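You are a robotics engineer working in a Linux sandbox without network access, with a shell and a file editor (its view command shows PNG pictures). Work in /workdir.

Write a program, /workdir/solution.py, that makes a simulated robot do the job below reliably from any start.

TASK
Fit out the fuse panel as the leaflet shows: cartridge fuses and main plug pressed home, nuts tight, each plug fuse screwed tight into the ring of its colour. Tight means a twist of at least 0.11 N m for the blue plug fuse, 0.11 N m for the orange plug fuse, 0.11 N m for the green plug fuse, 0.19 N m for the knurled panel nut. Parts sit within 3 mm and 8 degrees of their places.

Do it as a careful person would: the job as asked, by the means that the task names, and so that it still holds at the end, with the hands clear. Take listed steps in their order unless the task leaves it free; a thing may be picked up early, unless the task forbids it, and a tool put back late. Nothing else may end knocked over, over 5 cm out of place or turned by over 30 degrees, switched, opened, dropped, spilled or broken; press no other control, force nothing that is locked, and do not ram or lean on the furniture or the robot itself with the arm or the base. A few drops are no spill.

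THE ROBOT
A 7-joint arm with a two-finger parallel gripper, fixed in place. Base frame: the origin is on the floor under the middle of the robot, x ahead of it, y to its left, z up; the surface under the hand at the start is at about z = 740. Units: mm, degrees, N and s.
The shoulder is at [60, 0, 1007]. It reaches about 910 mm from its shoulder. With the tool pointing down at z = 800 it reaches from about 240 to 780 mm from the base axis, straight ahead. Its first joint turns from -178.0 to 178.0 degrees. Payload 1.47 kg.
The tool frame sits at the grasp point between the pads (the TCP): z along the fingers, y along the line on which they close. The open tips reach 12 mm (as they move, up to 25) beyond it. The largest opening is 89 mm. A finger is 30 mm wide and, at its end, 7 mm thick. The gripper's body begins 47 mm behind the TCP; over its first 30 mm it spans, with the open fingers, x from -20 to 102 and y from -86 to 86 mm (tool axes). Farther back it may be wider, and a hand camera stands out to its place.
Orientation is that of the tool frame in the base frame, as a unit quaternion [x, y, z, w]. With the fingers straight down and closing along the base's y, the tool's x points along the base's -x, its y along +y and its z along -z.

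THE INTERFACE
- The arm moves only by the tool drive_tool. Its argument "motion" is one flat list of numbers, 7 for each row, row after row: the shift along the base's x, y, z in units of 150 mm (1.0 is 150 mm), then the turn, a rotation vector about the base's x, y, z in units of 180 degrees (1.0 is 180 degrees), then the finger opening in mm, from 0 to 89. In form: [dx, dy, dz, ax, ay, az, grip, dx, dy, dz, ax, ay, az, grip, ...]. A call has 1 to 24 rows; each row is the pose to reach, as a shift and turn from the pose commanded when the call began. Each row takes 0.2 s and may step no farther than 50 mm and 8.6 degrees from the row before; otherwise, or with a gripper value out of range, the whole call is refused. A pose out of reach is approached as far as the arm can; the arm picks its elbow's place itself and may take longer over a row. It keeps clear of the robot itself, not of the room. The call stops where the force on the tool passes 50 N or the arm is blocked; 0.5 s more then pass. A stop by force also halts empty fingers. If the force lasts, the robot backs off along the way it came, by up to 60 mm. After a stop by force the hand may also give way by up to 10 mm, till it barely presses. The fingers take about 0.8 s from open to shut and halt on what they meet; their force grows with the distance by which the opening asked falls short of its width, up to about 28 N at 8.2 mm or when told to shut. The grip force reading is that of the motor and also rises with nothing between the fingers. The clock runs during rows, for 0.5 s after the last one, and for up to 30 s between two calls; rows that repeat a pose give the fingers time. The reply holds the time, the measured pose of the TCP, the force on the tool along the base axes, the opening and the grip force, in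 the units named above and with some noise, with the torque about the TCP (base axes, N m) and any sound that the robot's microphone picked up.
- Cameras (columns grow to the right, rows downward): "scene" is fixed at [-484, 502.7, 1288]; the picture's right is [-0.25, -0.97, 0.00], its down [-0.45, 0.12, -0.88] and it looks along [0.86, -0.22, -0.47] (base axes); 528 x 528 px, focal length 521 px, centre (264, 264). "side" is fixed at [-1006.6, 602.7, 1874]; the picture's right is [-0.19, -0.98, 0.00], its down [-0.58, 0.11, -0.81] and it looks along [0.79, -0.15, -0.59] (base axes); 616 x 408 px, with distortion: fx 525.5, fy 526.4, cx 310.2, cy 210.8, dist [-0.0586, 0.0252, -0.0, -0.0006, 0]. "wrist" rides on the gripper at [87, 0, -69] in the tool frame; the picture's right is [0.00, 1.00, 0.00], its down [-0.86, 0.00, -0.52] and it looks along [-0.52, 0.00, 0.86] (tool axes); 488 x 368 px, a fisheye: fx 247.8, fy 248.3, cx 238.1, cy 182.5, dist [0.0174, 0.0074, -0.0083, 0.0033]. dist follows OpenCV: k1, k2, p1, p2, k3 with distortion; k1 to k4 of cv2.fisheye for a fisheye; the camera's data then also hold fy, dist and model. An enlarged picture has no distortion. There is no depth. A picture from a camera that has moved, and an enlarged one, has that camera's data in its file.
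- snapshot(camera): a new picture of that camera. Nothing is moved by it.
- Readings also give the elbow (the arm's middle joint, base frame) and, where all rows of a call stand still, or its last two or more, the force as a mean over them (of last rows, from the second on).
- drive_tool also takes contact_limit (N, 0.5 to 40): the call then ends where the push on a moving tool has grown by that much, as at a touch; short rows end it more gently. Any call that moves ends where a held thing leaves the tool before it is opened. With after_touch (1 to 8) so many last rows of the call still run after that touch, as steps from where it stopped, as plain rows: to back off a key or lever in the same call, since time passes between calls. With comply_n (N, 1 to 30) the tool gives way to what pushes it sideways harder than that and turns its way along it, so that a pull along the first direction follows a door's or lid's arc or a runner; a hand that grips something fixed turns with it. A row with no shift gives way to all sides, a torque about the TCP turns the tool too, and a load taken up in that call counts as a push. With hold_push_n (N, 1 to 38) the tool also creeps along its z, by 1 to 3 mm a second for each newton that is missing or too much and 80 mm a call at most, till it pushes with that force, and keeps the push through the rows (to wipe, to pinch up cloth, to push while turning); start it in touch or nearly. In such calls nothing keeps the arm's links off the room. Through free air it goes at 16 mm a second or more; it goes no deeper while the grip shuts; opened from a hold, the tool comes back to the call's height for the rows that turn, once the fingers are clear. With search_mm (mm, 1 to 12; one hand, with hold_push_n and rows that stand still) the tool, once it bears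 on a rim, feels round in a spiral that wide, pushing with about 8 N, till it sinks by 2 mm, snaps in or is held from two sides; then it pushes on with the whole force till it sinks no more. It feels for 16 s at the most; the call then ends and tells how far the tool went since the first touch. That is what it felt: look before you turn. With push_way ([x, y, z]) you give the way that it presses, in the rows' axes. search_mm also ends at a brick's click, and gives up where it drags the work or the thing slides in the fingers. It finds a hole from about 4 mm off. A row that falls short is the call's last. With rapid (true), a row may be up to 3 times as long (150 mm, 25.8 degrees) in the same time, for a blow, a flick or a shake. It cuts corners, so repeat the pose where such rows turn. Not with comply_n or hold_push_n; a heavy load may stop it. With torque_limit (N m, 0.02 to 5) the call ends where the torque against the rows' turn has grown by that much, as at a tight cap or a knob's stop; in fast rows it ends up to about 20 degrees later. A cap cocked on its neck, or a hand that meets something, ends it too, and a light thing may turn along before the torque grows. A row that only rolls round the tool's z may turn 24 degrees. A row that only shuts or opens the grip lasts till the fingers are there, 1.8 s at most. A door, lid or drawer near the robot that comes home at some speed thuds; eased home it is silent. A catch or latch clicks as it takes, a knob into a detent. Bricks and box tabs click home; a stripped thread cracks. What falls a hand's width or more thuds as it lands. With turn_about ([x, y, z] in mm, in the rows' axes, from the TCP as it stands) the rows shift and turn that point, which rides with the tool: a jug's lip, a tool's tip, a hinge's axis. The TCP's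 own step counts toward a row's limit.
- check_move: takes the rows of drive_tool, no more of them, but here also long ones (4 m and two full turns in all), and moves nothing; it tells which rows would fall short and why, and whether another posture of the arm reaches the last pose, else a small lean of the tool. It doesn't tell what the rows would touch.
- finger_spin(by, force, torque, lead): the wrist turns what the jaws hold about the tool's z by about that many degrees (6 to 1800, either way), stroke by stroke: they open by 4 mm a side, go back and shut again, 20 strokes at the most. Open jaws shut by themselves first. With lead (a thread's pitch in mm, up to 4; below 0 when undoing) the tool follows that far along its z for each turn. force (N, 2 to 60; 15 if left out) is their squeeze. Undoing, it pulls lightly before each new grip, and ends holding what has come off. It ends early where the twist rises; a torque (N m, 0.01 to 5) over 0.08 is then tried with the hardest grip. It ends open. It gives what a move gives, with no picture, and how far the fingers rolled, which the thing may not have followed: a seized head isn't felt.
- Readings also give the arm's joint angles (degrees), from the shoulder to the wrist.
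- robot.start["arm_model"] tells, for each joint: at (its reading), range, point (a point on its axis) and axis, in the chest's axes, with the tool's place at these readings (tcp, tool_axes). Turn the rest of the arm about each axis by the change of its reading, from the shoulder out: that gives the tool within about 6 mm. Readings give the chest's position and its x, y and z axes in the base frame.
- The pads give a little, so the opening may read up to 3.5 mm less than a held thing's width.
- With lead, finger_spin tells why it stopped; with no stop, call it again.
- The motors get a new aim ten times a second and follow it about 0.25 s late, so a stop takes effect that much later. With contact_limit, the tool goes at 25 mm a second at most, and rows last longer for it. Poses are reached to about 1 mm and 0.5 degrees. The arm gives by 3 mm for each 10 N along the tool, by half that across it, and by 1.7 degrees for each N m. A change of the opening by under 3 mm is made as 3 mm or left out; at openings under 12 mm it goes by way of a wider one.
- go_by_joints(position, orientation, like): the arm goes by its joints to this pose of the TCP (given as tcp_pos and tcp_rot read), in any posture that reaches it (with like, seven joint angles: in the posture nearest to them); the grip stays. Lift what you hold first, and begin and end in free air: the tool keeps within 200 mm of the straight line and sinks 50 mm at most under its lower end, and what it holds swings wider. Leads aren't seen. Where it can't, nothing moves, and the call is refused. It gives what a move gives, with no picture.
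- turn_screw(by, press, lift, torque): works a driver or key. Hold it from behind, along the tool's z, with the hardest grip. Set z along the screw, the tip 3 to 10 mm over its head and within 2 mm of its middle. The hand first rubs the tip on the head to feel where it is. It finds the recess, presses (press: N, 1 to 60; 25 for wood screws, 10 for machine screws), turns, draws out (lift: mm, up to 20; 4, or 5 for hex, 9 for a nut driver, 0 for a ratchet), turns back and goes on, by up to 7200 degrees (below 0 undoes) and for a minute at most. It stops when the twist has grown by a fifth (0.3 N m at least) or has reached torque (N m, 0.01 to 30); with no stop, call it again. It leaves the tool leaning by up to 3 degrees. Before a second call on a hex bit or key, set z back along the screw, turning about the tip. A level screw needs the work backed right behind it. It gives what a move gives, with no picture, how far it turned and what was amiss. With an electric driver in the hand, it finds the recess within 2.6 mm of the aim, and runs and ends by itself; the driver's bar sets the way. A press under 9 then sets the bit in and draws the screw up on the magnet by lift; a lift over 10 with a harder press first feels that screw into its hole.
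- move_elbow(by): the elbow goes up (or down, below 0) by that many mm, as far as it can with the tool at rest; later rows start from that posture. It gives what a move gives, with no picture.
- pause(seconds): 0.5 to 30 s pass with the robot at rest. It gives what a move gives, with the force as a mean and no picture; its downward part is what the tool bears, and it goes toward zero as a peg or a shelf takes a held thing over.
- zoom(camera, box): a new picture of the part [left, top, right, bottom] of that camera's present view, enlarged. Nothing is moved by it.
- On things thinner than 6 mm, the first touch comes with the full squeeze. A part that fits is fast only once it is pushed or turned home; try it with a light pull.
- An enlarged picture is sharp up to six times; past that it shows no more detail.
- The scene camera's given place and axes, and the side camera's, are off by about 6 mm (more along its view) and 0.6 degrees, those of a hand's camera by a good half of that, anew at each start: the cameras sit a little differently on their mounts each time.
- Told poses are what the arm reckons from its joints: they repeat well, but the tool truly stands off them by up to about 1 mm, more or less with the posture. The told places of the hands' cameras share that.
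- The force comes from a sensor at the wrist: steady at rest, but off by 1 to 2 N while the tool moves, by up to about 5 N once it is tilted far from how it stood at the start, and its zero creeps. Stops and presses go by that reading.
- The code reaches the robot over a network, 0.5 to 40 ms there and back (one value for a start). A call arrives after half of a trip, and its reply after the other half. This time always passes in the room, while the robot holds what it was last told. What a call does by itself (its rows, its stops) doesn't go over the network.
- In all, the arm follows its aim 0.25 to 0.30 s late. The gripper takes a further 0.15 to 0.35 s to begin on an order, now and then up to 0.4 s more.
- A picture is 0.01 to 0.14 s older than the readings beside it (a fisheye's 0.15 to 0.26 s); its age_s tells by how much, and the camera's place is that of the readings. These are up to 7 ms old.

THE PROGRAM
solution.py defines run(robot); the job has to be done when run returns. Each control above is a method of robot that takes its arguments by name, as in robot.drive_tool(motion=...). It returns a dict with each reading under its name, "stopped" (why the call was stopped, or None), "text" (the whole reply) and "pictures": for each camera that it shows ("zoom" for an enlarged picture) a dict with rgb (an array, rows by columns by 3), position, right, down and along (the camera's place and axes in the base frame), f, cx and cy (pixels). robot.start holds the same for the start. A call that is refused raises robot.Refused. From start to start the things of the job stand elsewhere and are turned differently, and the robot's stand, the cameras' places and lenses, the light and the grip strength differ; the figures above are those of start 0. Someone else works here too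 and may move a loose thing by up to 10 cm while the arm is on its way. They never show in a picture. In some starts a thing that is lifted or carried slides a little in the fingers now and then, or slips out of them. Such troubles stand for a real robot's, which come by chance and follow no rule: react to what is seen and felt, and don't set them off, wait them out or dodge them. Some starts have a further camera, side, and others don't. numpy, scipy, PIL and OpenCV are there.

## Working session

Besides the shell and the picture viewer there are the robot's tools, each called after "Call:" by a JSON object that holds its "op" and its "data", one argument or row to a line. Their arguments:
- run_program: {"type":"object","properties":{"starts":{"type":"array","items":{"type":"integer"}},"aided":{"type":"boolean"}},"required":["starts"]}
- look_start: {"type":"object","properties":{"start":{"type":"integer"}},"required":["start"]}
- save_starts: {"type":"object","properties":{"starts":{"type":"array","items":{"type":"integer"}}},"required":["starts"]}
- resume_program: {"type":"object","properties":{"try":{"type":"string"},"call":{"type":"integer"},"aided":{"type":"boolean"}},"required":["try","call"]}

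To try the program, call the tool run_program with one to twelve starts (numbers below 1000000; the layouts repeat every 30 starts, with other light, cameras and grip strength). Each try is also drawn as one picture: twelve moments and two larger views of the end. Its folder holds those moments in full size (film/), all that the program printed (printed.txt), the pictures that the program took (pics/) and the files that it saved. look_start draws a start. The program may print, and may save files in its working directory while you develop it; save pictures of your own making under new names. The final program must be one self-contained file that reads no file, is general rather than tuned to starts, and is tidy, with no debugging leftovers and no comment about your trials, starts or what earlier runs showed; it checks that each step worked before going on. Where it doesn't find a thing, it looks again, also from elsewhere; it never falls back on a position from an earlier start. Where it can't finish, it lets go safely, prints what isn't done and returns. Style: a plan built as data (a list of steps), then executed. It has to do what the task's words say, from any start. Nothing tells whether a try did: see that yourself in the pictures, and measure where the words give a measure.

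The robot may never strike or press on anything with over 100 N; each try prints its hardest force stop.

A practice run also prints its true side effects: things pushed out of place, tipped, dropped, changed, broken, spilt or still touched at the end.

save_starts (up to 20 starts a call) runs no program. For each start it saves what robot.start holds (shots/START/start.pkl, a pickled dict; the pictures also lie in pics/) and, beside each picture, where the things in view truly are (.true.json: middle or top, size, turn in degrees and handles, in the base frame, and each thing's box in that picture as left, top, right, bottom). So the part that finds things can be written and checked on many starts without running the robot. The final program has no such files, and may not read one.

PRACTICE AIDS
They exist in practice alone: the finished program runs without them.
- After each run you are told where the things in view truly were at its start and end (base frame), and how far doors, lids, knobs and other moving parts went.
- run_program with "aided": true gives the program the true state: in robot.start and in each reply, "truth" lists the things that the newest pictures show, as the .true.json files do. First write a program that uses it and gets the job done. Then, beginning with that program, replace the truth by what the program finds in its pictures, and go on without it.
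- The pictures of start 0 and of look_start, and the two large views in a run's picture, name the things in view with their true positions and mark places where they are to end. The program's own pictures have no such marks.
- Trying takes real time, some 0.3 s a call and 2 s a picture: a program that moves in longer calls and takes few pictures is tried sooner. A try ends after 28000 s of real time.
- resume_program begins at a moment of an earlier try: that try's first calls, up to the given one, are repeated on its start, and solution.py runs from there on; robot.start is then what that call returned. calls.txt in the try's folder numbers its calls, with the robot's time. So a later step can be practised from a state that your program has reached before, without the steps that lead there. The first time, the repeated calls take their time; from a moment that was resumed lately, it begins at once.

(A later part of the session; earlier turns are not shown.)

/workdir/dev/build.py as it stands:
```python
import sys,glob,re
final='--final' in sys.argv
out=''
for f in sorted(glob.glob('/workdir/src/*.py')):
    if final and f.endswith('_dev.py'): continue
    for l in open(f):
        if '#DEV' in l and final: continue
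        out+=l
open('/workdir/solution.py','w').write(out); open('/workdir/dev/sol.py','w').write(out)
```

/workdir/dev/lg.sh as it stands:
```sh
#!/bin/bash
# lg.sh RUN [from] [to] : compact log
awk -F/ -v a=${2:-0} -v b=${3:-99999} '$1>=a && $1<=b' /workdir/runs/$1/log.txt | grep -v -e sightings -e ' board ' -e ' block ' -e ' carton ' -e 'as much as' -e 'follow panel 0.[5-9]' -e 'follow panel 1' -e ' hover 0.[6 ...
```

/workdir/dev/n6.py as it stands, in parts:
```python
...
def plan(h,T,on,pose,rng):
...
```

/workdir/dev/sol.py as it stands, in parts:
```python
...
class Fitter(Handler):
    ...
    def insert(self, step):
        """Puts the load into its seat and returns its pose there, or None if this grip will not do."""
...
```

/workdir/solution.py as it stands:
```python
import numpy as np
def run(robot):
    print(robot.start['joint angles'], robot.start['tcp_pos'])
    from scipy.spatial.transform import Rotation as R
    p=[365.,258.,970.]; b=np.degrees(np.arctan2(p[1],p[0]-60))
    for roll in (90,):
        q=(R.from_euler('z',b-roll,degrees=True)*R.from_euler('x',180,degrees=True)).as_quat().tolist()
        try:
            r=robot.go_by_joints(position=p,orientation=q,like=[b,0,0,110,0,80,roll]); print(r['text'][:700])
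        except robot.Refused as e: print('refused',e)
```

Call:
{"op": "resume_program", "data": {
  "try": "031_start37",
  "call": 304
}}

```text
start 37: the program ran to its end; ended at 398 s after 1 calls; force stops 0; side effects: none; picture: runs/032_start37/film.png
truly, at the start (base frame, mm): panel cover middle [498.0, 222.0, 751.0], turned -42.0 degrees; cartridge fuse middle [354.0, 453.0, 761.0], turned -45.0 degrees; cartridge fuse middle [388.0, 487.0, 761.0], turned -45.0 degrees; knurled panel nut middle [506.0, 552.0, 747.0], turned -5.0 degrees; knurled panel nut middle [447.0, 453.0, 751.0], turned -167.0 degrees; blue plug fuse middle [713.0, -10.0, 758.0], turned -146.0 degrees; orange plug fuse middle [823.0, 243.0, 758.0], turned -20.0 degrees; green plug fuse middle [786.0, 33.0, 755.0], turned 33.0 degrees; blue plug fuse middle [613.0, 26.0, 758.0], turned -131.0 degrees; main plug middle [291.0, 349.0, 762.0], turned -61.0 degrees
truly, at the end (base frame, mm): panel cover middle [605.0, 351.0, 785.0], turned -45.0 degrees; cartridge fuse middle [518.0, 400.0, 763.0], turned 135.0 degrees; cartridge fuse middle [554.0, 437.0, 763.0], turned -45.0 degrees; knurled panel nut middle [506.0, 552.0, 747.0], turned -5.0 degrees; knurled panel nut middle [261.0, 534.0, 752.0], turned -166.0 degrees; blue plug fuse middle [713.0, -10.0, 758.0], turned -146.0 degrees; orange plug fuse middle [823.0, 243.0, 758.0], turned -20.0 degrees; green plug fuse middle [786.0, 33.0, 755.0], turned 33.0 degrees; blue plug fuse middle [613.0, 26.0, 758.0], turned -131.0 degrees; main plug middle [291.0, 349.0, 762.0], turned -61.0 degrees; fuse parts board middle [376.0, 475.0, 752.0], turned -45.0 degrees; fuse panel middle [605.0, 350.0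, 763.0], turned -45.0 degrees; drilled fuse block middle [728.0, 120.0, 751.0], turned -45.0 degrees
truly, parts that move: green mailer right inner wall turns from 90 (shut) to 0 (open) degrees: -0 at the start, -0 to -0 on the way, -0 at the end; green mailer right wall top turns from 90 (shut) to 0 (open) degrees: -0 at the start, -0 to -0 on the way, -0 at the end; green mailer right outer wall turns from 90 (shut) to 0 (open) degrees: -0 at the start, -0 to -0 on the way, -0 at the end; green mailer right front ear turns from 90 (shut) to 0 (open) degrees: -0 at the start, -0 to -0 on the way, -0 at the end; green mailer right back ear turns from 90 (shut) to 0 (open) degrees: 0 at the start, 0 to 0 on the way, 0 at the end
[107.0, 58.1, -87.8, 64.0, -117.3, -70.5, 175.5] [282.9, 567.6, 1016.9]
t: 398.3
tcp_pos: [364.4, 257.8, 970.2]
tcp_rot: [0.907, -0.421, -0.001, 0.0]
contact_force: [-0.3, -0.2, -0.2]
moment: [0.02, -0.04, -0.01]
width: 88.8
grasp_force: 0.1
joint angles: [32.2, -13.5, 7.5, 130.5, 2.0, 63.0, 88.3]
elbow: [41.1, -4.0, 1304.0]
chest position: [-0.1, 0.1, 1006.8]
chest axes: [[1.0, 0.0, 0.0], [0.0, 1.0, 0.0], [0.0, 0.0, 1.0]]
```

```bash
cd /workdir; cat > /tmp/e5.py <<'EOF'
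import sys; sys.path.insert(0,'/workdir/dev'); from ed import sub
sub('z',"    if 'attempts' in plan:","""    if 'fail' in plan:
        feel_in = fitter.feel_in
        def spy_feel(step, goal):
            if plan['fail'].get(step.title, 0) > 0:
                plan['fail'][step.title] -= 1; return False
            return feel_in(step, goal)
        fitter.feel_in = spy_feel
    if 'attempts' in plan:""")
EOF
python3 /tmp/e5.py; python3 dev/build.py; echo '{"*":{"fail":{"nut 1":3},"only":["cover","nut 1"]}}' > dev/drops.json
```

```text
(no output)
```

Call:
{"op": "run_program", "data": {
  "starts": [37]
}}

```text
start 37: the program ran to its end; ended at 347 s after 208 calls; force stops 0; side effects: none; picture: runs/033_start37/film.png
truly, at the start (base frame, mm): panel cover middle [498.0, 222.0, 751.0], turned -42.0 degrees; cartridge fuse middle [354.0, 453.0, 761.0], turned -45.0 degrees; cartridge fuse middle [388.0, 487.0, 761.0], turned -45.0 degrees; knurled panel nut middle [506.0, 552.0, 747.0], turned -5.0 degrees; knurled panel nut middle [447.0, 453.0, 751.0], turned -167.0 degrees; blue plug fuse middle [713.0, -10.0, 758.0], turned -146.0 degrees; orange plug fuse middle [823.0, 243.0, 758.0], turned -20.0 degrees; green plug fuse middle [786.0, 33.0, 755.0], turned 33.0 degrees; blue plug fuse middle [613.0, 26.0, 758.0], turned -131.0 degrees; main plug middle [291.0, 349.0, 762.0], turned -61.0 degrees
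truly, at the end (base frame, mm): panel cover middle [604.0, 350.0, 785.0], turned -45.0 degrees; cartridge fuse middle [354.0, 453.0, 761.0], turned -45.0 degrees; cartridge fuse middle [388.0, 487.0, 761.0], turned -45.0 degrees; knurled panel nut middle [506.0, 552.0, 747.0], turned -5.0 degrees; knurled panel nut middle [508.0, 447.0, 784.0], turned -95.0 degrees; blue plug fuse middle [713.0, -10.0, 758.0], turned -146.0 degrees; orange plug fuse middle [823.0, 243.0, 758.0], turned -20.0 degrees; green plug fuse middle [786.0, 33.0, 755.0], turned 33.0 degrees; blue plug fuse middle [613.0, 26.0, 758.0], turned -131.0 degrees; main plug middle [291.0, 349.0, 762.0], turned -61.0 degrees; fuse panel middle [605.0, 350.0, 763.0], turned -45.0 degrees; fuse parts board middle [375.0, 474.0, 752.0], turned -45.0 degrees; drilled fuse block middle [728.0, 120.0, 751.0], turned -45.0 degrees; fuse panel leaflet middle [749.0, 533.0, 873.0], turned -51.0 degrees
truly, parts that move: green mailer right inner wall turns from 90 (shut) to 0 (open) degrees: -0 at the start, -0 to -0 on the way, -0 at the end; green mailer right wall top turns from 90 (shut) to 0 (open) degrees: -0 at the start, -0 to -0 on the way, -0 at the end; green mailer right outer wall turns from 90 (shut) to 0 (open) degrees: -0 at the start, -0 to -0 on the way, -0 at the end; green mailer right front ear turns from 90 (shut) to 0 (open) degrees: -0 at the start, -0 to -0 on the way, -0 at the end; green mailer right back ear turns from 90 (shut) to 0 (open) degrees: 0 at the start, 0 to 0 on the way, 0 at the end
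done: cover
nut 1: the nut did not go in
done: nut 1
```

```bash
cd /workdir; bash dev/lg.sh 033_start37 110 400 150 | grep -v "combed\|tw \|cover\|stroke" | head -40; grep -A8 "set down" runs/033_start37/trace.txt | sed 's/lag.*q \[/q [/' | cut -c1-100
```

```text
128 in hand nut 0.00 0.57 [0.33 0.33 -0.36 0.24 1.18 -0.21] held [-5.06 0.32 25.26] at [-137.4 -0.4 76.8] tilt 1.2
128 in hand nut 0.40 0.57 [8.93 1.09 6.05 -0.76 16.44 0.55] held [5.73 1.16 32.82] at [-139.8 -3. 64.1] tilt 16.5
130 in hand nut 0.43 0.58 [7.03 0.05 6.73 0.58 3.99 -0.51] held [2.48 0.34 32.35] at [-137.9 -1.2 66.6] tilt 4.0
130 in hand nut 0.36 0.58 [7.86 -0.1 8.43 -0.57 33.54 0.48] held [7.66 0.28 35.29] at [-138.9 -2.9 61.] tilt 33.6
132 in hand nut 0.50 0.63 [6.46 0.2 6.34 0.98 2.2 -0.89] held [2.04 0.37 31.57] at [-137.5 -1.1 67.7] tilt 2.6
132 in hand nut 0.44 0.63 [4.3 -0.51 10.15 0.33 48.29 -0.34] held [6.45 -0.33 36.35] at [-136.9 -1.5 61.2] tilt 48.4
132 >> nut 1: the nut did not go in
132 ===== nut 1 1
136 rest 90 60.76
141 in hand nut 0.61 0.54 [1.24 0.56 0.4 -0.11 -3.21 0.09] held [-3.79 0.97 24.68] at [-370.6 -88.7 40.9] tilt 87.1
141 rest 0 28.68
150 set down at [-370.9 -88.2 11.6] tilt 0.1
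180 inspect 0.13 at [-139.8 0.9 32.6] tilt 13.9
183 examine nut 0.92 at [-370.5 -86.5 8.2] tilt 1.8
186 examine nut 0.90 at [-370.3 -86.5 7.9] tilt 1.4
186 grip cost -12.86 onward -13.52 width 23.70 gap 16 pitch 0.00 posture [518.47 -76.77 1.41 1.38]
201 in hand nut 0.74 0.73 [-0.03 0.62 0.18 0.78 0.11 0.] held [-0.75 0.56 22.69] at [-136.9 -0.1 77.2] tilt 1.0
206 felt [0. 0.] height 6.73 side [-0.2 -0.54] [0. 0.76] [-0.3 0.3 0.7]
208 pulled 0.00 [1.4 1.9 -5.4]
315 ! ['STOP
341 inspect 0.83 at [-138.1 0.1 44.] tilt 0.4
341 sits 1.09 0.68 0.28
150/220 set down at [-370.9  -88.2   11.6] tilt 0.1
    151.3 1  p [263.8 539.1 768.7] q [ 70  30   4 118 -88  27 -57] ['mean force: [0.57, -0.76, 0.11]
    153.5 2 {'contact_limit': 12} p [245.6 528.3 805.3] q [ 70  23   6 123 -83  29 -62] []
    155.0 1  p [245.7 528.3 805.2] q [ 70  23   6 123 -83  29 -62] ['mean force: [0.66, -0.67, -0.01
    160.2 22  p [ 276.1  565.5 1007.5] q [ 65   7   7 112 -27  35  38] []
    161.4 3  p [ 277.1  566.7 1016.4] q [ 65   7   7 111 -24  36  44] ['mean force: [0.58, -0.77, 0.
    pic snapshot cam-reading [0.38 0.77 0.24]
    163.2 6  p [ 376.2  467.9 1016.4] q [ 56  -2   1 123 -12  29  21] ['mean force: [0.85, -1.01, 0.
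    pic snapshot cam-reading [0.48 0.47 0.24]
```

```bash
cd /workdir; echo '{}' > dev/drops.json; python3 dev/build.py; cp -r src /tmp/src_034
```

```text
(no output)
```

Call:
{"op": "run_program", "data": {
  "starts": [97,99,100,101,102,103,104,105,106,107]
}}

```text
start 97: the program ran to its end; ended at 1216 s after 785 calls; force stops 0; side effects: none; picture: runs/034_start97/film.png
truly, at the start (base frame, mm): panel cover middle [498.0, 222.0, 751.0], turned -42.0 degrees; cartridge fuse middle [354.0, 453.0, 761.0], turned -45.0 degrees; cartridge fuse middle [388.0, 487.0, 761.0], turned -45.0 degrees; knurled panel nut middle [506.0, 552.0, 747.0], turned -5.0 degrees; knurled panel nut middle [447.0, 453.0, 751.0], turned -167.0 degrees; blue plug fuse middle [713.0, -10.0, 758.0], turned -146.0 degrees; orange plug fuse middle [823.0, 243.0, 758.0], turned -20.0 degrees; green plug fuse middle [786.0, 33.0, 755.0], turned 33.0 degrees; blue plug fuse middle [613.0, 26.0, 758.0], turned -131.0 degrees; main plug middle [291.0, 349.0, 762.0], turned -61.0 degrees
truly, at the end (base frame, mm): panel cover middle [605.0, 351.0, 785.0], turned -45.0 degrees; cartridge fuse middle [518.0, 400.0, 763.0], turned -45.0 degrees; cartridge fuse middle [555.0, 436.0, 763.0], turned -45.0 degrees; knurled panel nut middle [508.0, 447.0, 784.0], turned 107.0 degrees; knurled panel nut middle [701.0, 253.0, 784.0], turned 171.0 degrees; blue plug fuse middle [652.0, 347.0, 775.0], turned 63.0 degrees; orange plug fuse middle [691.0, 308.0, 775.0], turned -135.0 degrees; green plug fuse middle [607.0, 302.0, 775.0], turned -162.0 degrees; blue plug fuse middle [645.0, 263.0, 775.0], turned -130.0 degrees; main plug middle [573.0, 382.0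, 785.0], turned -45.0 degrees; fuse panel middle [605.0, 350.0, 763.0], turned -45.0 degrees; fuse parts board middle [375.0, 474.0, 752.0], turned -45.0 degrees; drilled fuse block middle [728.0, 120.0, 751.0], turned -45.0 degrees; fuse panel leaflet middle [749.0, 533.0, 873.0], turned -51.0 degrees
truly, parts that move: green mailer right inner wall turns from 90 (shut) to 0 (open) degrees: -0 at the start, -0 to -0 on the way, -0 at the end; green mailer right wall top turns from 90 (shut) to 0 (open) degrees: -0 at the start, -0 to -0 on the way, -0 at the end; green mailer right outer wall turns from 90 (shut) to 0 (open) degrees: -0 at the start, -0 to -0 on the way, -0 at the end; green mailer right front ear turns from 90 (shut) to 0 (open) degrees: -0 at the start, -0 to -0 on the way, -0 at the end; green mailer right back ear turns from 90 (shut) to 0 (open) degrees: 0 at the start, 0 to 0 on the way, 0 at the end
done: cartridge fuse 1
done: cartridge fuse 2
done: cover
done: nut 1
done: nut 2
done: plug fuse 1
done: plug fuse 2
done: plug fuse 3
done: plug fuse 4
done: main plug

start 99: the program ran to its end; ended at 1167 s after 725 calls; force stops 0; side effects: none; picture: runs/034_start99/film.png
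truly, at the start (base frame, mm): panel cover middle [257.0, 317.0, 751.0], turned -44.0 degrees; cartridge fuse middle [142.0, 524.0, 761.0], turned -45.0 degrees; cartridge fuse middle [176.0, 558.0, 761.0], turned -45.0 degrees; knurled panel nut middle [61.0, 450.0, 747.0], turned 54.0 degrees; knurled panel nut middle [98.0, 594.0, 747.0], turned 84.0 degrees; blue plug fuse middle [625.0, 166.0, 758.0], turned -130.0 degrees; orange plug fuse middle [659.0, 381.0, 758.0], turned -132.0 degrees; green plug fuse middle [501.0, 53.0, 758.0], turned 133.0 degrees; blue plug fuse middle [401.0, 142.0, 758.0], turned 40.0 degrees; main plug middle [190.0, 715.0, 758.0], turned -93.0 degrees; drilled fuse block middle [516.0, 191.0, 751.0], turned -45.0 degrees; fuse panel middle [392.0, 421.0, 763.0], turned -45.0 degrees
truly, at the end (base frame, mm): panel cover middle [393.0, 421.0, 785.0], turned -45.0 degrees; cartridge fuse middle [305.0, 471.0, 763.0], turned 135.0 degrees; cartridge fuse middle [342.0, 508.0, 763.0], turned -45.0 degrees; knurled panel nut middle [296.0, 518.0, 784.0], turned 155.0 degrees; knurled panel nut middle [489.0, 323.0, 784.0], turned 98.0 degrees; blue plug fuse middle [440.0, 418.0, 775.0], turned 102.0 degrees; orange plug fuse middle [478.0, 379.0, 775.0], turned -164.0 degrees; green plug fuse middle [394.0, 373.0, 775.0], turned 1.0 degrees; blue plug fuse middle [433.0, 334.0, 775.0], turned 44.0 degrees; main plug middle [361.0, 453.0, 785.0], turned -45.0 degrees; fuse panel middle [392.0, 421.0, 763.0], turned -45.0 degrees; fuse parts board middle [163.0, 545.0, 752.0], turned -45.0 degrees; drilled fuse block middle [516.0, 191.0, 751.0], turned -45.0 degrees; fuse panel leaflet middle [475.0, 667.0, 873.0], turned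 -38.0 degrees
truly, parts that move: green mailer right inner wall turns from 90 (shut) to 0 (open) degrees: -0 at the start, -0 to -0 on the way, -0 at the end; green mailer right wall top turns from 90 (shut) to 0 (open) degrees: -0 at the start, -0 to -0 on the way, -0 at the end; green mailer right outer wall turns from 90 (shut) to 0 (open) degrees: -0 at the start, -0 to -0 on the way, -0 at the end; green mailer right front ear turns from 90 (shut) to 0 (open) degrees: -0 at the start, -0 to -0 on the way, -0 at the end; green mailer right back ear turns from 90 (shut) to 0 (open) degrees: 0 at the start, 0 to 0 on the way, 0 at the end; green mailer right lid wing turns from 90 (shut) to 0 (open) degrees: 0 at the start, 0 to 0 on the way, 0 at the end
done: cartridge fuse 1
done: cartridge fuse 2
cover: the cover did not come up well
done: cover
done: nut 1
done: nut 2
done: plug fuse 1
plug fuse 2: the arm did not get there (stopped in row 3: the held thing left the tool; the commanded pose is now the measured one)
done: plug fuse 2
done: plug fuse 3
done: plug fuse 4
done: main plug

start 100: the program ran to its end; ended at 1203 s after 761 calls; force stops 0; side effects: none; picture: runs/034_start100/film.png
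truly, at the start (base frame, mm): panel cover middle [319.0, 237.0, 751.0], turned -45.0 degrees; cartridge fuse middle [213.0, 453.0, 761.0], turned -45.0 degrees; cartridge fuse middle [247.0, 487.0, 761.0], turned -45.0 degrees; knurled panel nut middle [355.0, 501.0, 749.0], turned 82.0 degrees; knurled panel nut middle [162.0, 592.0, 747.0], turned -160.0 degrees; blue plug fuse middle [524.0, 14.0, 758.0], turned 165.0 degrees; orange plug fuse middle [644.0, 20.0, 758.0], turned 157.0 degrees; green plug fuse middle [753.0, 243.0, 758.0], turned -34.0 degrees; blue plug fuse middle [719.0, 94.0, 758.0], turned -22.0 degrees; main plug middle [338.0, 657.0, 762.0], turned -105.0 degrees; drilled fuse block middle [587.0, 120.0, 751.0], turned -45.0 degrees; fuse panel middle [463.0, 350.0, 763.0], turned -45.0 degrees
truly, at the end (base frame, mm): panel cover middle [462.0, 349.0, 785.0], turned -46.0 degrees; cartridge fuse middle [413.0, 436.0, 763.0], turned -45.0 degrees; cartridge fuse middle [376.0, 400.0, 763.0], turned 135.0 degrees; knurled panel nut middle [559.0, 251.0, 784.0], turned 102.0 degrees; knurled panel nut middle [366.0, 447.0, 784.0], turned -155.0 degrees; blue plug fuse middle [503.0, 262.0, 775.0], turned 169.0 degrees; orange plug fuse middle [549.0, 307.0, 775.0], turned 4.0 degrees; green plug fuse middle [464.0, 302.0, 775.0], turned -86.0 degrees; blue plug fuse middle [510.0, 347.0, 775.0], turned -160.0 degrees; main plug middle [431.0, 381.0, 785.0], turned -45.0 degrees; fuse panel middle [463.0, 349.0, 763.0], turned -45.0 degrees; fuse parts board middle [233.0, 474.0, 752.0], turned -45.0 degrees; drilled fuse block middle [587.0, 120.0, 751.0], turned -45.0 degrees; fuse panel leaflet middle [641.0, 498.0, 873.0], turned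 -55.0 degrees
truly, parts that move: green mailer right inner wall turns from 90 (shut) to 0 (open) degrees: -0 at the start, -0 to -0 on the way, -0 at the end; green mailer right wall top turns from 90 (shut) to 0 (open) degrees: -0 at the start, -0 to -0 on the way, -0 at the end; green mailer right outer wall turns from 90 (shut) to 0 (open) degrees: -0 at the start, -0 to -0 on the way, -0 at the end; green mailer right front ear turns from 90 (shut) to 0 (open) degrees: -0 at the start, -0 to -0 on the way, -0 at the end; green mailer right back ear turns from 90 (shut) to 0 (open) degrees: 0 at the start, 0 to 0 on the way, 0 at the end; green mailer right lid wing turns from 90 (shut) to 0 (open) degrees: 0 at the start, 0 to 0 on the way, 0 at the end
done: cartridge fuse 1
cartridge fuse 2: the arm did not get there (stopped in row 12: the held thing left the tool; the commanded pose is now the measured one)
cartridge fuse 2: the cartridge fuse has moved
cartridge fuse 2: the cartridge fuse has moved
cartridge fuse 2: the cartridge fuse has moved
done: cartridge fuse 2
done: cover
done: nut 1
done: nut 2
done: plug fuse 1
done: plug fuse 2
done: plug fuse 3
done: plug fuse 4
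done: main plug

start 101: the program ran to its end; ended at 1035 s after 661 calls; force stops 0; side effects: none; picture: runs/034_start101/film.png
truly, at the start (base frame, mm): panel cover middle [404.0, 388.0, 751.0], turned -43.0 degrees; cartridge fuse middle [284.0, 595.0, 761.0], turned -45.0 degrees; cartridge fuse middle [317.0, 629.0, 761.0], turned -45.0 degrees; knurled panel nut middle [208.0, 667.0, 747.0], turned 22.0 degrees; knurled panel nut middle [205.0, 490.0, 747.0], turned -34.0 degrees; blue plug fuse middle [615.0, 254.0, 766.0], turned 80.0 degrees; orange plug fuse middle [514.0, 196.0, 758.0], turned 12.0 degrees; green plug fuse middle [857.0, 320.0, 758.0], turned -160.0 degrees; blue plug fuse middle [587.0, 181.0, 758.0], turned 95.0 degrees; main plug middle [452.0, 699.0, 762.0], turned 178.0 degrees; fuse panel middle [534.0, 491.0, 763.0], turned -45.0 degrees; fuse parts board middle [304.0, 615.0, 752.0], turned -45.0 degrees; drilled fuse block middle [659.0, 260.0, 751.0], turned -39.0 degrees
truly, at the end (base frame, mm): panel cover middle [533.0, 492.0, 785.0], turned -45.0 degrees; cartridge fuse middle [483.0, 579.0, 763.0], turned -45.0 degrees; cartridge fuse middle [446.0, 542.0, 763.0], turned 135.0 degrees; knurled panel nut middle [630.0, 394.0, 784.0], turned -150.0 degrees; knurled panel nut middle [437.0, 588.0, 784.0], turned -70.0 degrees; blue plug fuse middle [574.0, 405.0, 775.0], turned 83.0 degrees; orange plug fuse middle [619.0, 450.0, 775.0], turned 34.0 degrees; green plug fuse middle [535.0, 444.0, 775.0], turned 52.0 degrees; blue plug fuse middle [581.0, 489.0, 775.0], turned 112.0 degrees; main plug middle [502.0, 523.0, 785.0], turned 135.0 degrees; fuse panel middle [533.0, 491.0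, 763.0], turned -45.0 degrees; fuse parts board middle [304.0, 616.0, 752.0], turned -45.0 degrees; drilled fuse block middle [659.0, 260.0, 751.0], turned -39.0 degrees; fuse panel leaflet middle [683.0, 702.0, 873.0], turned -44.0 degrees
truly, parts that move: green mailer right inner wall turns from 90 (shut) to 0 (open) degrees: -0 at the start, -0 to -0 on the way, -0 at the end; green mailer right wall top turns from 90 (shut) to 0 (open) degrees: -0 at the start, -0 to -0 on the way, -0 at the end; green mailer right outer wall turns from 90 (shut) to 0 (open) degrees: -0 at the start, -0 to -0 on the way, -0 at the end; green mailer right back ear turns from 90 (shut) to 0 (open) degrees: 0 at the start, 0 to 0 on the way, 0 at the end; green mailer right front ear turns from 90 (shut) to 0 (open) degrees: -0 at the start, -0 to -0 on the way, -0 at the end
done: cartridge fuse 1
done: cartridge fuse 2
done: cover
done: nut 1
done: nut 2
done: plug fuse 1
done: plug fuse 2
done: plug fuse 3
done: plug fuse 4
done: main plug

start 102: the program ran to its end; ended at 1021 s after 647 calls; force stops 0; side effects: none; picture: runs/034_start102/film.png
truly, at the start (base frame, mm): panel cover middle [268.0, 293.0, 751.0], turned -45.0 degrees; cartridge fuse middle [105.0, 512.0, 761.0], turned -34.0 degrees; cartridge fuse middle [131.0, 552.0, 761.0], turned -34.0 degrees; knurled panel nut middle [280.0, 583.0, 747.0], turned -40.0 degrees; knurled panel nut middle [35.0, 488.0, 755.0], turned -117.0 degrees; blue plug fuse middle [558.0, 77.0, 758.0], turned 57.0 degrees; orange plug fuse middle [448.0, 88.0, 758.0], turned -117.0 degrees; green plug fuse middle [589.0, 271.0, 758.0], turned -28.0 degrees; blue plug fuse middle [715.0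, 222.0, 758.0], turned 29.0 degrees; main plug middle [226.0, 681.0, 762.0], turned -151.0 degrees; drilled fuse block middle [516.0, 191.0, 751.0], turned -45.0 degrees; fuse panel middle [392.0, 421.0, 763.0], turned -45.0 degrees
truly, at the end (base frame, mm): panel cover middle [393.0, 421.0, 785.0], turned -45.0 degrees; cartridge fuse middle [305.0, 471.0, 763.0], turned 135.0 degrees; cartridge fuse middle [342.0, 508.0, 763.0], turned -45.0 degrees; knurled panel nut middle [489.0, 323.0, 784.0], turned 122.0 degrees; knurled panel nut middle [296.0, 518.0, 784.0], turned 20.0 degrees; blue plug fuse middle [433.0, 334.0, 775.0], turned -88.0 degrees; orange plug fuse middle [479.0, 379.0, 775.0], turned -119.0 degrees; green plug fuse middle [395.0, 373.0, 775.0], turned -162.0 degrees; blue plug fuse middle [440.0, 418.0, 775.0], turned -123.0 degrees; main plug middle [361.0, 453.0, 785.0], turned 135.0 degrees; fuse panel middle [393.0, 421.0, 763.0], turned -45.0 degrees; fuse parts board middle [121.0, 537.0, 752.0], turned -34.0 degrees; drilled fuse block middle [516.0, 191.0, 751.0], turned -45.0 degrees; fuse panel leaflet middle [602.0, 568.0, 873.0], turned -32.0 degrees
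truly, parts that move: green mailer right inner wall turns from 90 (shut) to 0 (open) degrees: -0 at the start, -0 to -0 on the way, -0 at the end; green mailer right wall top turns from 90 (shut) to 0 (open) degrees: -0 at the start, -0 to -0 on the way, -0 at the end; green mailer right outer wall turns from 90 (shut) to 0 (open) degrees: -0 at the start, -0 to -0 on the way, -0 at the end; green mailer right back ear turns from 90 (shut) to 0 (open) degrees: 0 at the start, 0 to 0 on the way, 0 at the end; green mailer right front ear turns from 90 (shut) to 0 (open) degrees: -0 at the start, -0 to -0 on the way, -0 at the end; green mailer right lid wing turns from 90 (shut) to 0 (open) degrees: 0 at the start, 0 to 0 on the way, 0 at the end
done: cartridge fuse 1
done: cartridge fuse 2
done: cover
done: nut 1
done: nut 2
done: plug fuse 1
done: plug fuse 2
plug fuse 3: the green plug fuse has slipped out
done: plug fuse 3
done: plug fuse 4
done: main plug

start 103: the program ran to its end; ended at 990 s after 625 calls; force stops 0; side effects: none; picture: runs/034_start103/film.png
truly, at the start (base frame, mm): panel cover middle [362.0, 287.0, 751.0], turned -46.0 degrees; cartridge fuse middle [235.0, 532.0, 761.0], turned -48.0 degrees; cartridge fuse middle [271.0, 564.0, 761.0], turned -48.0 degrees; knurled panel nut middle [58.0, 499.0, 747.0], turned 180.0 degrees; knurled panel nut middle [71.0, 596.0, 747.0], turned -27.0 degrees; blue plug fuse middle [510.0, 87.0, 758.0], turned -153.0 degrees; orange plug fuse middle [562.0, 56.0, 758.0], turned -159.0 degrees; green plug fuse middle [667.0, 273.0, 758.0], turned 107.0 degrees; blue plug fuse middle [761.0, 231.0, 758.0], turned -56.0 degrees; main plug middle [173.0, 641.0, 762.0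], turned 88.0 degrees; drilled fuse block middle [587.0, 191.0, 751.0], turned -45.0 degrees; fuse panel middle [463.0, 421.0, 763.0], turned -45.0 degrees; fuse panel leaflet middle [687.0, 515.0, 873.0], turned -48.0 degrees
truly, at the end (base frame, mm): panel cover middle [463.0, 421.0, 785.0], turned -45.0 degrees; cartridge fuse middle [376.0, 472.0, 763.0], turned 135.0 degrees; cartridge fuse middle [413.0, 508.0, 763.0], turned -45.0 degrees; knurled panel nut middle [367.0, 518.0, 784.0], turned -44.0 degrees; knurled panel nut middle [560.0, 323.0, 784.0], turned -34.0 degrees; blue plug fuse middle [504.0, 334.0, 775.0], turned -168.0 degrees; orange plug fuse middle [549.0, 379.0, 775.0], turned 96.0 degrees; green plug fuse middle [465.0, 373.0, 775.0], turned -29.0 degrees; blue plug fuse middle [511.0, 418.0, 775.0], turned 137.0 degrees; main plug middle [432.0, 453.0, 785.0], turned -45.0 degrees; fuse panel middle [463.0, 421.0, 763.0], turned -45.0 degrees; fuse parts board middle [258.0, 552.0, 752.0], turned -48.0 degrees; drilled fuse block middle [587.0, 191.0, 751.0], turned -45.0 degrees; fuse panel leaflet middle [687.0, 515.0, 873.0], turned -48.0 degrees
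truly, parts that move: green mailer right inner wall turns from 90 (shut) to 0 (open) degrees: -0 at the start, -0 to -0 on the way, -0 at the end; green mailer right wall top turns from 90 (shut) to 0 (open) degrees: -0 at the start, -0 to -0 on the way, -0 at the end; green mailer right outer wall turns from 90 (shut) to 0 (open) degrees: -0 at the start, -0 to -0 on the way, -0 at the end; green mailer right front ear turns from 90 (shut) to 0 (open) degrees: -0 at the start, -0 to -0 on the way, -0 at the end; green mailer right back ear turns from 90 (shut) to 0 (open) degrees: 0 at the start, 0 to 0 on the way, 0 at the end
done: cartridge fuse 1
done: cartridge fuse 2
done: cover
done: nut 1
done: nut 2
done: plug fuse 1
done: plug fuse 2
done: plug fuse 3
done: plug fuse 4
done: main plug

start 104: the program ran to its end; ended at 1017 s after 648 calls; force stops 0; side effects: none; picture: runs/034_start104/film.png
truly, at the start (base frame, mm): panel cover middle [274.0, 289.0, 751.0], turned -51.0 degrees; cartridge fuse middle [142.0, 524.0, 761.0], turned -45.0 degrees; cartridge fuse middle [176.0, 558.0, 761.0], turned -45.0 degrees; knurled panel nut middle [304.0, 609.0, 747.0], turned -158.0 degrees; knurled panel nut middle [120.0, 652.0, 747.0], turned 90.0 degrees; blue plug fuse middle [397.0, 97.0, 758.0], turned 169.0 degrees; orange plug fuse middle [549.0, 61.0, 758.0], turned 163.0 degrees; green plug fuse middle [580.0, 306.0, 758.0], turned -69.0 degrees; blue plug fuse middle [665.0, 382.0, 758.0], turned -36.0 degrees; main plug middle [74.0, 425.0, 762.0], turned -71.0 degrees; fuse parts board middle [163.0, 544.0, 752.0], turned -45.0 degrees; fuse panel middle [392.0, 421.0, 763.0], turned -45.0 degrees; fuse panel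 leaflet middle [474.0, 639.0, 873.0], turned -47.0 degrees
truly, at the end (base frame, mm): panel cover middle [391.0, 421.0, 785.0], turned -45.0 degrees; cartridge fuse middle [305.0, 472.0, 763.0], turned 135.0 degrees; cartridge fuse middle [342.0, 508.0, 763.0], turned -45.0 degrees; knurled panel nut middle [489.0, 323.0, 784.0], turned -168.0 degrees; knurled panel nut middle [296.0, 518.0, 784.0], turned -110.0 degrees; blue plug fuse middle [440.0, 418.0, 775.0], turned 177.0 degrees; orange plug fuse middle [479.0, 379.0, 775.0], turned 17.0 degrees; green plug fuse middle [394.0, 373.0, 775.0], turned -79.0 degrees; blue plug fuse middle [433.0, 334.0, 775.0], turned -47.0 degrees; main plug middle [361.0, 453.0, 785.0], turned -45.0 degrees; fuse panel middle [393.0, 421.0, 763.0], turned -45.0 degrees; fuse parts board middle [163.0, 545.0, 752.0], turned -45.0 degrees; drilled fuse block middle [516.0, 191.0, 751.0], turned -45.0 degrees; fuse panel leaflet middle [474.0, 639.0, 873.0], turned -47.0 degrees
truly, parts that move: green mailer right inner wall turns from 90 (shut) to 0 (open) degrees: -0 at the start, -0 to -0 on the way, -0 at the end; green mailer right wall top turns from 90 (shut) to 0 (open) degrees: -0 at the start, -0 to -0 on the way, -0 at the end; green mailer right outer wall turns from 90 (shut) to 0 (open) degrees: -0 at the start, -0 to -0 on the way, -0 at the end; green mailer right back ear turns from 90 (shut) to 0 (open) degrees: 0 at the start, 0 to 0 on the way, 0 at the end; green mailer right front ear turns from 90 (shut) to 0 (open) degrees: -0 at the start, -0 to -0 on the way, -0 at the end
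done: cartridge fuse 1
done: cartridge fuse 2
cover: the cover has moved
done: cover
done: nut 1
done: nut 2
done: plug fuse 1
done: plug fuse 2
done: plug fuse 3
done: plug fuse 4
done: main plug

start 105: the program ran to its end; ended at 1016 s after 637 calls; force stops 0; side effects: none; picture: runs/034_start105/film.png
truly, at the start (base frame, mm): panel cover middle [336.0, 380.0, 751.0], turned -48.0 degrees; cartridge fuse middle [187.0, 574.0, 761.0], turned -43.0 degrees; cartridge fuse middle [219.0, 610.0, 761.0], turned -43.0 degrees; knurled panel nut middle [78.0, 674.0, 747.0], turned 101.0 degrees; knurled panel nut middle [221.0, 682.0, 755.0], turned -117.0 degrees; blue plug fuse middle [522.0, 177.0, 758.0], turned 127.0 degrees; orange plug fuse middle [462.0, 226.0, 758.0], turned -1.0 degrees; green plug fuse middle [638.0, 358.0, 758.0], turned 115.0 degrees; blue plug fuse middle [558.0, 73.0, 758.0], turned 43.0 degrees; main plug middle [100.0, 551.0, 770.0], turned -19.0 degrees; fuse panel middle [463.0, 491.0, 763.0], turned -45.0 degrees; drilled fuse block middle [587.0, 262.0, 751.0], turned -45.0 degrees; fuse parts board middle [207.0, 596.0, 752.0], turned -43.0 degrees; fuse panel leaflet middle [665.0, 624.0, 873.0], turned -32.0 degrees
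truly, at the end (base frame, mm): panel cover middle [462.0, 492.0, 785.0], turned -45.0 degrees; cartridge fuse middle [413.0, 579.0, 763.0], turned -45.0 degrees; cartridge fuse middle [376.0, 542.0, 763.0], turned -45.0 degrees; knurled panel nut middle [366.0, 588.0, 784.0], turned 127.0 degrees; knurled panel nut middle [559.0, 394.0, 784.0], turned -103.0 degrees; blue plug fuse middle [503.0, 405.0, 775.0], turned 124.0 degrees; orange plug fuse middle [549.0, 450.0, 775.0], turned -1.0 degrees; green plug fuse middle [465.0, 444.0, 775.0], turned 104.0 degrees; blue plug fuse middle [510.0, 489.0, 775.0], turned -104.0 degrees; main plug middle [431.0, 523.0, 785.0], turned -45.0 degrees; fuse panel middle [463.0, 491.0, 763.0], turned -45.0 degrees; fuse parts board middle [208.0, 597.0, 752.0], turned -42.0 degrees; drilled fuse block middle [587.0, 262.0, 751.0], turned -45.0 degrees; fuse panel leaflet middle [665.0, 624.0, 873.0], turned -32.0 degrees
truly, parts that move: green mailer right inner wall turns from 90 (shut) to 0 (open) degrees: -0 at the start, -0 to -0 on the way, -0 at the end; green mailer right wall top turns from 90 (shut) to 0 (open) degrees: -0 at the start, -0 to -0 on the way, -0 at the end; green mailer right outer wall turns from 90 (shut) to 0 (open) degrees: -0 at the start, -0 to -0 on the way, -0 at the end; green mailer right front ear turns from 90 (shut) to 0 (open) degrees: -0 at the start, -0 to -0 on the way, -0 at the end; green mailer right back ear turns from 90 (shut) to 0 (open) degrees: 0 at the start, 0 to 0 on the way, 0 at the end
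done: cartridge fuse 1
done: cartridge fuse 2
done: cover
done: nut 1
done: nut 2
plug fuse 1: the fingers did not close on the part
done: plug fuse 1
done: plug fuse 2
done: plug fuse 3
done: plug fuse 4
done: main plug

start 106: the program ran to its end; ended at 976 s after 606 calls; force stops 0; side effects: none; picture: runs/034_start106/film.png
truly, at the start (base frame, mm): panel cover middle [418.0, 224.0, 751.0], turned -43.0 degrees; cartridge fuse middle [271.0, 425.0, 761.0], turned -44.0 degrees; cartridge fuse middle [304.0, 460.0, 761.0], turned -44.0 degrees; knurled panel nut middle [259.0, 488.0, 755.0], turned -60.0 degrees; knurled panel nut middle [205.0, 430.0, 755.0], turned -10.0 degrees; blue plug fuse middle [617.0, 3.0, 758.0], turned 40.0 degrees; orange plug fuse middle [681.0, 205.0, 759.0], turned 52.0 degrees; green plug fuse middle [739.0, 100.0, 759.0], turned 126.0 degrees; blue plug fuse middle [745.0, 300.0, 758.0], turned -28.0 degrees; main plug middle [248.0, 574.0, 762.0], turned -152.0 degrees; fuse panel middle [534.0, 350.0, 763.0], turned -45.0 degrees; fuse parts board middle [291.0, 446.0, 752.0], turned -44.0 degrees; fuse panel leaflet middle [618.0, 591.0, 873.0], turned -35.0 degrees; drilled fuse block middle [658.0, 120.0, 751.0], turned -45.0 degrees
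truly, at the end (base frame, mm): panel cover middle [534.0, 349.0, 785.0], turned -45.0 degrees; cartridge fuse middle [447.0, 399.0, 763.0], turned 135.0 degrees; cartridge fuse middle [483.0, 437.0, 763.0], turned -45.0 degrees; knurled panel nut middle [631.0, 252.0, 784.0], turned 74.0 degrees; knurled panel nut middle [437.0, 446.0, 784.0], turned 140.0 degrees; blue plug fuse middle [581.0, 347.0, 775.0], turned -79.0 degrees; orange plug fuse middle [620.0, 308.0, 775.0], turned 4.0 degrees; green plug fuse middle [536.0, 302.0, 775.0], turned 8.0 degrees; blue plug fuse middle [575.0, 263.0, 775.0], turned -70.0 degrees; main plug middle [502.0, 381.0, 785.0], turned 135.0 degrees; fuse panel middle [534.0, 349.0, 763.0], turned -45.0 degrees; fuse parts board middle [291.0, 447.0, 752.0], turned -44.0 degrees; drilled fuse block middle [658.0, 120.0, 751.0], turned -45.0 degrees; fuse panel leaflet middle [618.0, 591.0, 873.0], turned -35.0 degrees
truly, parts that move: green mailer right inner wall turns from 90 (shut) to 0 (open) degrees: -0 at the start, -0 to -0 on the way, -0 at the end; green mailer right wall top turns from 90 (shut) to 0 (open) degrees: -0 at the start, -0 to -0 on the way, -0 at the end; green mailer right outer wall turns from 90 (shut) to 0 (open) degrees: -0 at the start, -0 to -0 on the way, -0 at the end; green mailer right front ear turns from 90 (shut) to 0 (open) degrees: -0 at the start, -0 to -0 on the way, -0 at the end
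done: cartridge fuse 1
done: cartridge fuse 2
done: cover
done: nut 1
done: nut 2
done: plug fuse 1
done: plug fuse 2
done: plug fuse 3
done: plug fuse 4
done: main plug

start 107: the program ran to its end; ended at 1023 s after 644 calls; force stops 0; side effects: none; picture: runs/034_start107/film.png
truly, at the start (base frame, mm): panel cover middle [430.0, 226.0, 751.0], turned -40.0 degrees; cartridge fuse middle [284.0, 453.0, 761.0], turned -45.0 degrees; cartridge fuse middle [317.0, 487.0, 761.0], turned -45.0 degrees; knurled panel nut middle [149.0, 466.0, 747.0], turned 55.0 degrees; knurled panel nut middle [187.0, 513.0, 747.0], turned -157.0 degrees; blue plug fuse middle [726.0, 35.0, 758.0], turned 134.0 degrees; orange plug fuse middle [608.0, -54.0, 758.0], turned -55.0 degrees; green plug fuse middle [852.0, 193.0, 758.0], turned 73.0 degrees; blue plug fuse middle [581.0, 37.0, 758.0], turned 112.0 degrees; main plug middle [242.0, 324.0, 762.0], turned 101.0 degrees; drilled fuse block middle [658.0, 120.0, 751.0], turned -45.0 degrees; fuse panel middle [534.0, 350.0, 763.0], turned -45.0 degrees
truly, at the end (base frame, mm): panel cover middle [534.0, 350.0, 785.0], turned -45.0 degrees; cartridge fuse middle [484.0, 436.0, 763.0], turned -45.0 degrees; cartridge fuse middle [447.0, 399.0, 763.0], turned 135.0 degrees; knurled panel nut middle [437.0, 446.0, 784.0], turned -162.0 degrees; knurled panel nut middle [631.0, 252.0, 784.0], turned -178.0 degrees; blue plug fuse middle [581.0, 347.0, 775.0], turned -16.0 degrees; orange plug fuse middle [620.0, 308.0, 775.0], turned 158.0 degrees; green plug fuse middle [536.0, 302.0, 775.0], turned 6.0 degrees; blue plug fuse middle [575.0, 263.0, 775.0], turned 116.0 degrees; main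 plug middle [502.0, 381.0, 785.0], turned -45.0 degrees; fuse panel middle [534.0, 349.0, 763.0], turned -45.0 degrees; fuse parts board middle [304.0, 474.0, 752.0], turned -45.0 degrees; drilled fuse block middle [658.0, 120.0, 751.0], turned -45.0 degrees; fuse panel leaflet middle [743.0, 465.0, 873.0], turned -60.0 degrees
truly, parts that move: green mailer right inner wall turns from 90 (shut) to 0 (open) degrees: -0 at the start, -0 to -0 on the way, -0 at the end; green mailer right wall top turns from 90 (shut) to 0 (open) degrees: -0 at the start, -0 to -0 on the way, -0 at the end; green mailer right outer wall turns from 90 (shut) to 0 (open) degrees: -0 at the start, -0 to -0 on the way, -0 at the end; green mailer right front ear turns from 90 (shut) to 0 (open) degrees: -0 at the start, -0 to -0 on the way, -0 at the end; green mailer front wall turns from 90 (shut) to 0 (open) degrees: 0 at the start, 0 to 0 on the way, 0 at the end; green mailer right back ear turns from 90 (shut) to 0 (open) degrees: 0 at the start, 0 to 0 on the way, 0 at the end
done: cartridge fuse 1
done: cartridge fuse 2
done: cover
done: nut 1
done: nut 2
done: plug fuse 1
done: plug fuse 2
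done: plug fuse 3
done: plug fuse 4
main plug: the main plug has moved
done: main plug
```

```bash
cd /workdir; bash dev/lg.sh 034_start100 | head -80
```

```text
0 drops [] /workdir/runs/034_start100
0 ===== cartridge fuse 1 0
0 cover roughly 0.33 [320. 235. 743.] -45.00
18 search panel 0.62 [460.71 350.26 770.]
33 search panel 0.54 [460.71 353.09 770.]
49 calibrated 0.84 [0.23 -0.74 1.62 -0.12 0.2 0.06] [462.91 350.11 740.14] -44.99
49 cover 0.45 0.83 [-22.13 -182.26 0.51 -0.22 -0.2 -0.09]
63 examine cartridge fuse 0.93 at [-249.5 -104.5 19.9] tilt 89.6
68 examine cartridge fuse 0.94 at [-250.1 -104.7 20.8] tilt 89.8
68 grip cost 11.98 onward -4.73 width 13.70 gap 16 pitch 90.00 posture [403.35 -63.55 0.17 0.15]
85 in hand cartridge fuse 0.96 0.96 [0.47 -0.36 -0.23 -0. 0.08 0.27] held [0.16 -0.36 22.49] at [-97.6 25.3 56.8] tilt 90.2
90 felt [0. 0.] height 7.26 side [0.02 -0.78] [0.42 -0.28] [0.2 0.4 -0.4]
102 ! ['heard: snap']
104 pressed 15 height -0.55 snaps 1
114 inspect 0.80 at [-96.3 25.9 23.1] tilt 89.6
114 sits 0.44 0.01 0.22
114 ===== cartridge fuse 2 0
116 examine cartridge fuse 0.97 at [-250.2 -56.7 19.8] tilt 90.1
120 examine cartridge fuse 0.73 at [-250.1 -56.1 19.9] tilt 89.8
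120 grip cost -1.89 onward -4.67 width 13.70 gap 16 pitch 90.00 posture [446.08 113.87 0.17 0.15]
138 ! ['STOP
138 >> cartridge fuse 2: the arm did not get there (STOP
138 ===== cartridge fuse 2 1
155 cover 0.44 0.84 [-21.92 -182.68 0.39 -0.35 -0.29 -0.15]
170 inspect 0.00 at [-103.5 -25.3 23.3] tilt 90.9
172 examine cartridge fuse 0.94 at [-163.9 -52. 8.7] tilt 89.5
176 examine cartridge fuse 0.92 at [-162.9 -51.8 7.] tilt 90.4
176 grip cost 121.70 onward 0.69 width 50.60 gap 16 pitch 90.00 posture [427.53 109.42 0.41 0.14]
183 hover 0.00 [0.25 -0.07 -0.]
183 >> cartridge fuse 2: the cartridge fuse has moved
183 ===== cartridge fuse 2 2
201 cover 0.46 0.83 [-22.28 -182.12 0.15 -0.71 -0.35 -0.11]
217 inspect 0.00 at [-102.5 -24.7 21.8] tilt 86.9
219 examine cartridge fuse 0.92 at [-163.7 -52.2 8.5] tilt 89.4
223 examine cartridge fuse 0.96 at [-162.7 -52. 6.8] tilt 90.5
223 grip cost 189.89 onward 0.69 width 50.60 gap 16 pitch 90.00 posture [427.84 109.49 0.52 0.17]
230 hover 0.00 [0.23 0.22 -0.]
230 >> cartridge fuse 2: the cartridge fuse has moved
230 ===== cartridge fuse 2 3
247 cover 0.45 0.75 [-22. -182.25 0.34 -0.47 -0.21 -0.13]
263 inspect 0.00 at [-103.2 -25.2 23.5] tilt 90.3
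266 examine cartridge fuse 0.96 at [-163.6 -52.4 8.9] tilt 90.0
271 examine cartridge fuse 0.91 at [-162.4 -52.1 6.8] tilt 90.5
271 grip cost 262.21 onward 0.69 width 50.60 gap 16 pitch 90.00 posture [428.02 109.43 0.52 0.17]
278 hover 0.00 [0.14 -0.1 -0.]
278 >> cartridge fuse 2: the cartridge fuse has moved
278 ===== cartridge fuse 2 4
295 cover 0.43 0.82 [-22.35 -182.99 0.43 -0.04 -0.44 -0.01]
310 inspect 0.00 at [-102.8 -24.9 21.5] tilt 86.9
312 examine cartridge fuse 0.95 at [-163.6 -52.2 8.8] tilt 89.7
316 examine cartridge fuse 0.95 at [-162.5 -51.9 7.] tilt 90.5
316 grip cost 268.06 onward 150.00 width 50.60 gap 16 pitch 90.00 posture [427.8 -70.55 0.51 0.17]
331 rest 90 7.28
334 in hand cartridge fuse 0.94 0.94 [0.82 -0.22 0.9 0.38 -0. 0.43] held [-13.8 -0.38 25.86] at [-369.8 -131.1 34.2] tilt 90.4
334 rest 90 0.97
338 set down at [-370.4 -130.6 7.5] tilt 89.9
344 examine cartridge fuse 0.95 at [-370.3 -130.6 8.1] tilt 90.6
348 examine cartridge fuse 0.95 at [-369.5 -130.2 6.5] tilt 89.6
348 grip cost -4.44 onward -4.67 width 13.70 gap 16 pitch 90.00 posture [447.8 9.02 0.37 0.06]
364 in hand cartridge fuse 0.97 0.97 [0.35 -0.31 1.52 -0. -0.23 0.06] held [0.6 -0.31 24.16] at [-97. -26.6 55.] tilt 89.9
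369 felt [0. 0.] height 4.88 side [0.33 -0.31] [0.53 0.19] [0.1 -0.1 0.1]
381 ! ['heard: snap']
383 pressed 15 height -0.55 snaps 1
392 inspect 0.80 at [-97.3 -25.9 22.8] tilt 89.7
392 sits 0.67 0.02 0.13
392 ===== cover 0
398 examine cover 0.94 at [-21.6 -182.8 -0.1] tilt 0.2
398 grip cost 16.43 onward 0.00 width 10.00 gap 16 pitch 0.00 posture [273.2 -1.88 0.25 0.12]
415 in hand cover 0.93 0.93 [-0.05 0.56 0.11 -0.09 -0.12 0.09] held [-0.46 4.08 30.33] at [0.4 -0.2 69.3] tilt 0.3
421 felt [0. 0.] height -0.17 side [-0.13 -0.27] [-0.03 -0.07] [0.2 0. -3.]
432 examine cover 0.84 at [0.2 -0.2 34.1] tilt 0.1
432 sits 0.20 0.13 0.38
432 ===== nut 1 0
435 examine nut 0.97 at [-383.9 -42.5 7.6] tilt 1.5
438 examine nut 0.91 at [-384.3 -42.5 8.1] tilt 0.8
438 grip cost -13.12 onward -13.94 width 23.70 gap 16 pitch 0.00 posture [523.82 -83.36 0.81 0.79]
454 in hand nut 0.47 0.78 [0.79 -0.1 -1.05 0.74 -4. -0.] held [0.49 -0.15 20.4] at [-136.4 -0.5 77.7] tilt 4.1
454 in hand nut 0.78 0.78 [0.5 -0.11 0.33 0.84 -1.12 -0.] held [0.36 -0.16 21.79] at [-136.3 -0.4 76.3] tilt 1.4
459 felt [0. 0.] height 7.14 side [0.33 -0.95] [-0.27 0.55] [-0.5 -0.2 -0.6]
461 pulled 0.00 [-0.5 3.7 -5.9]
```

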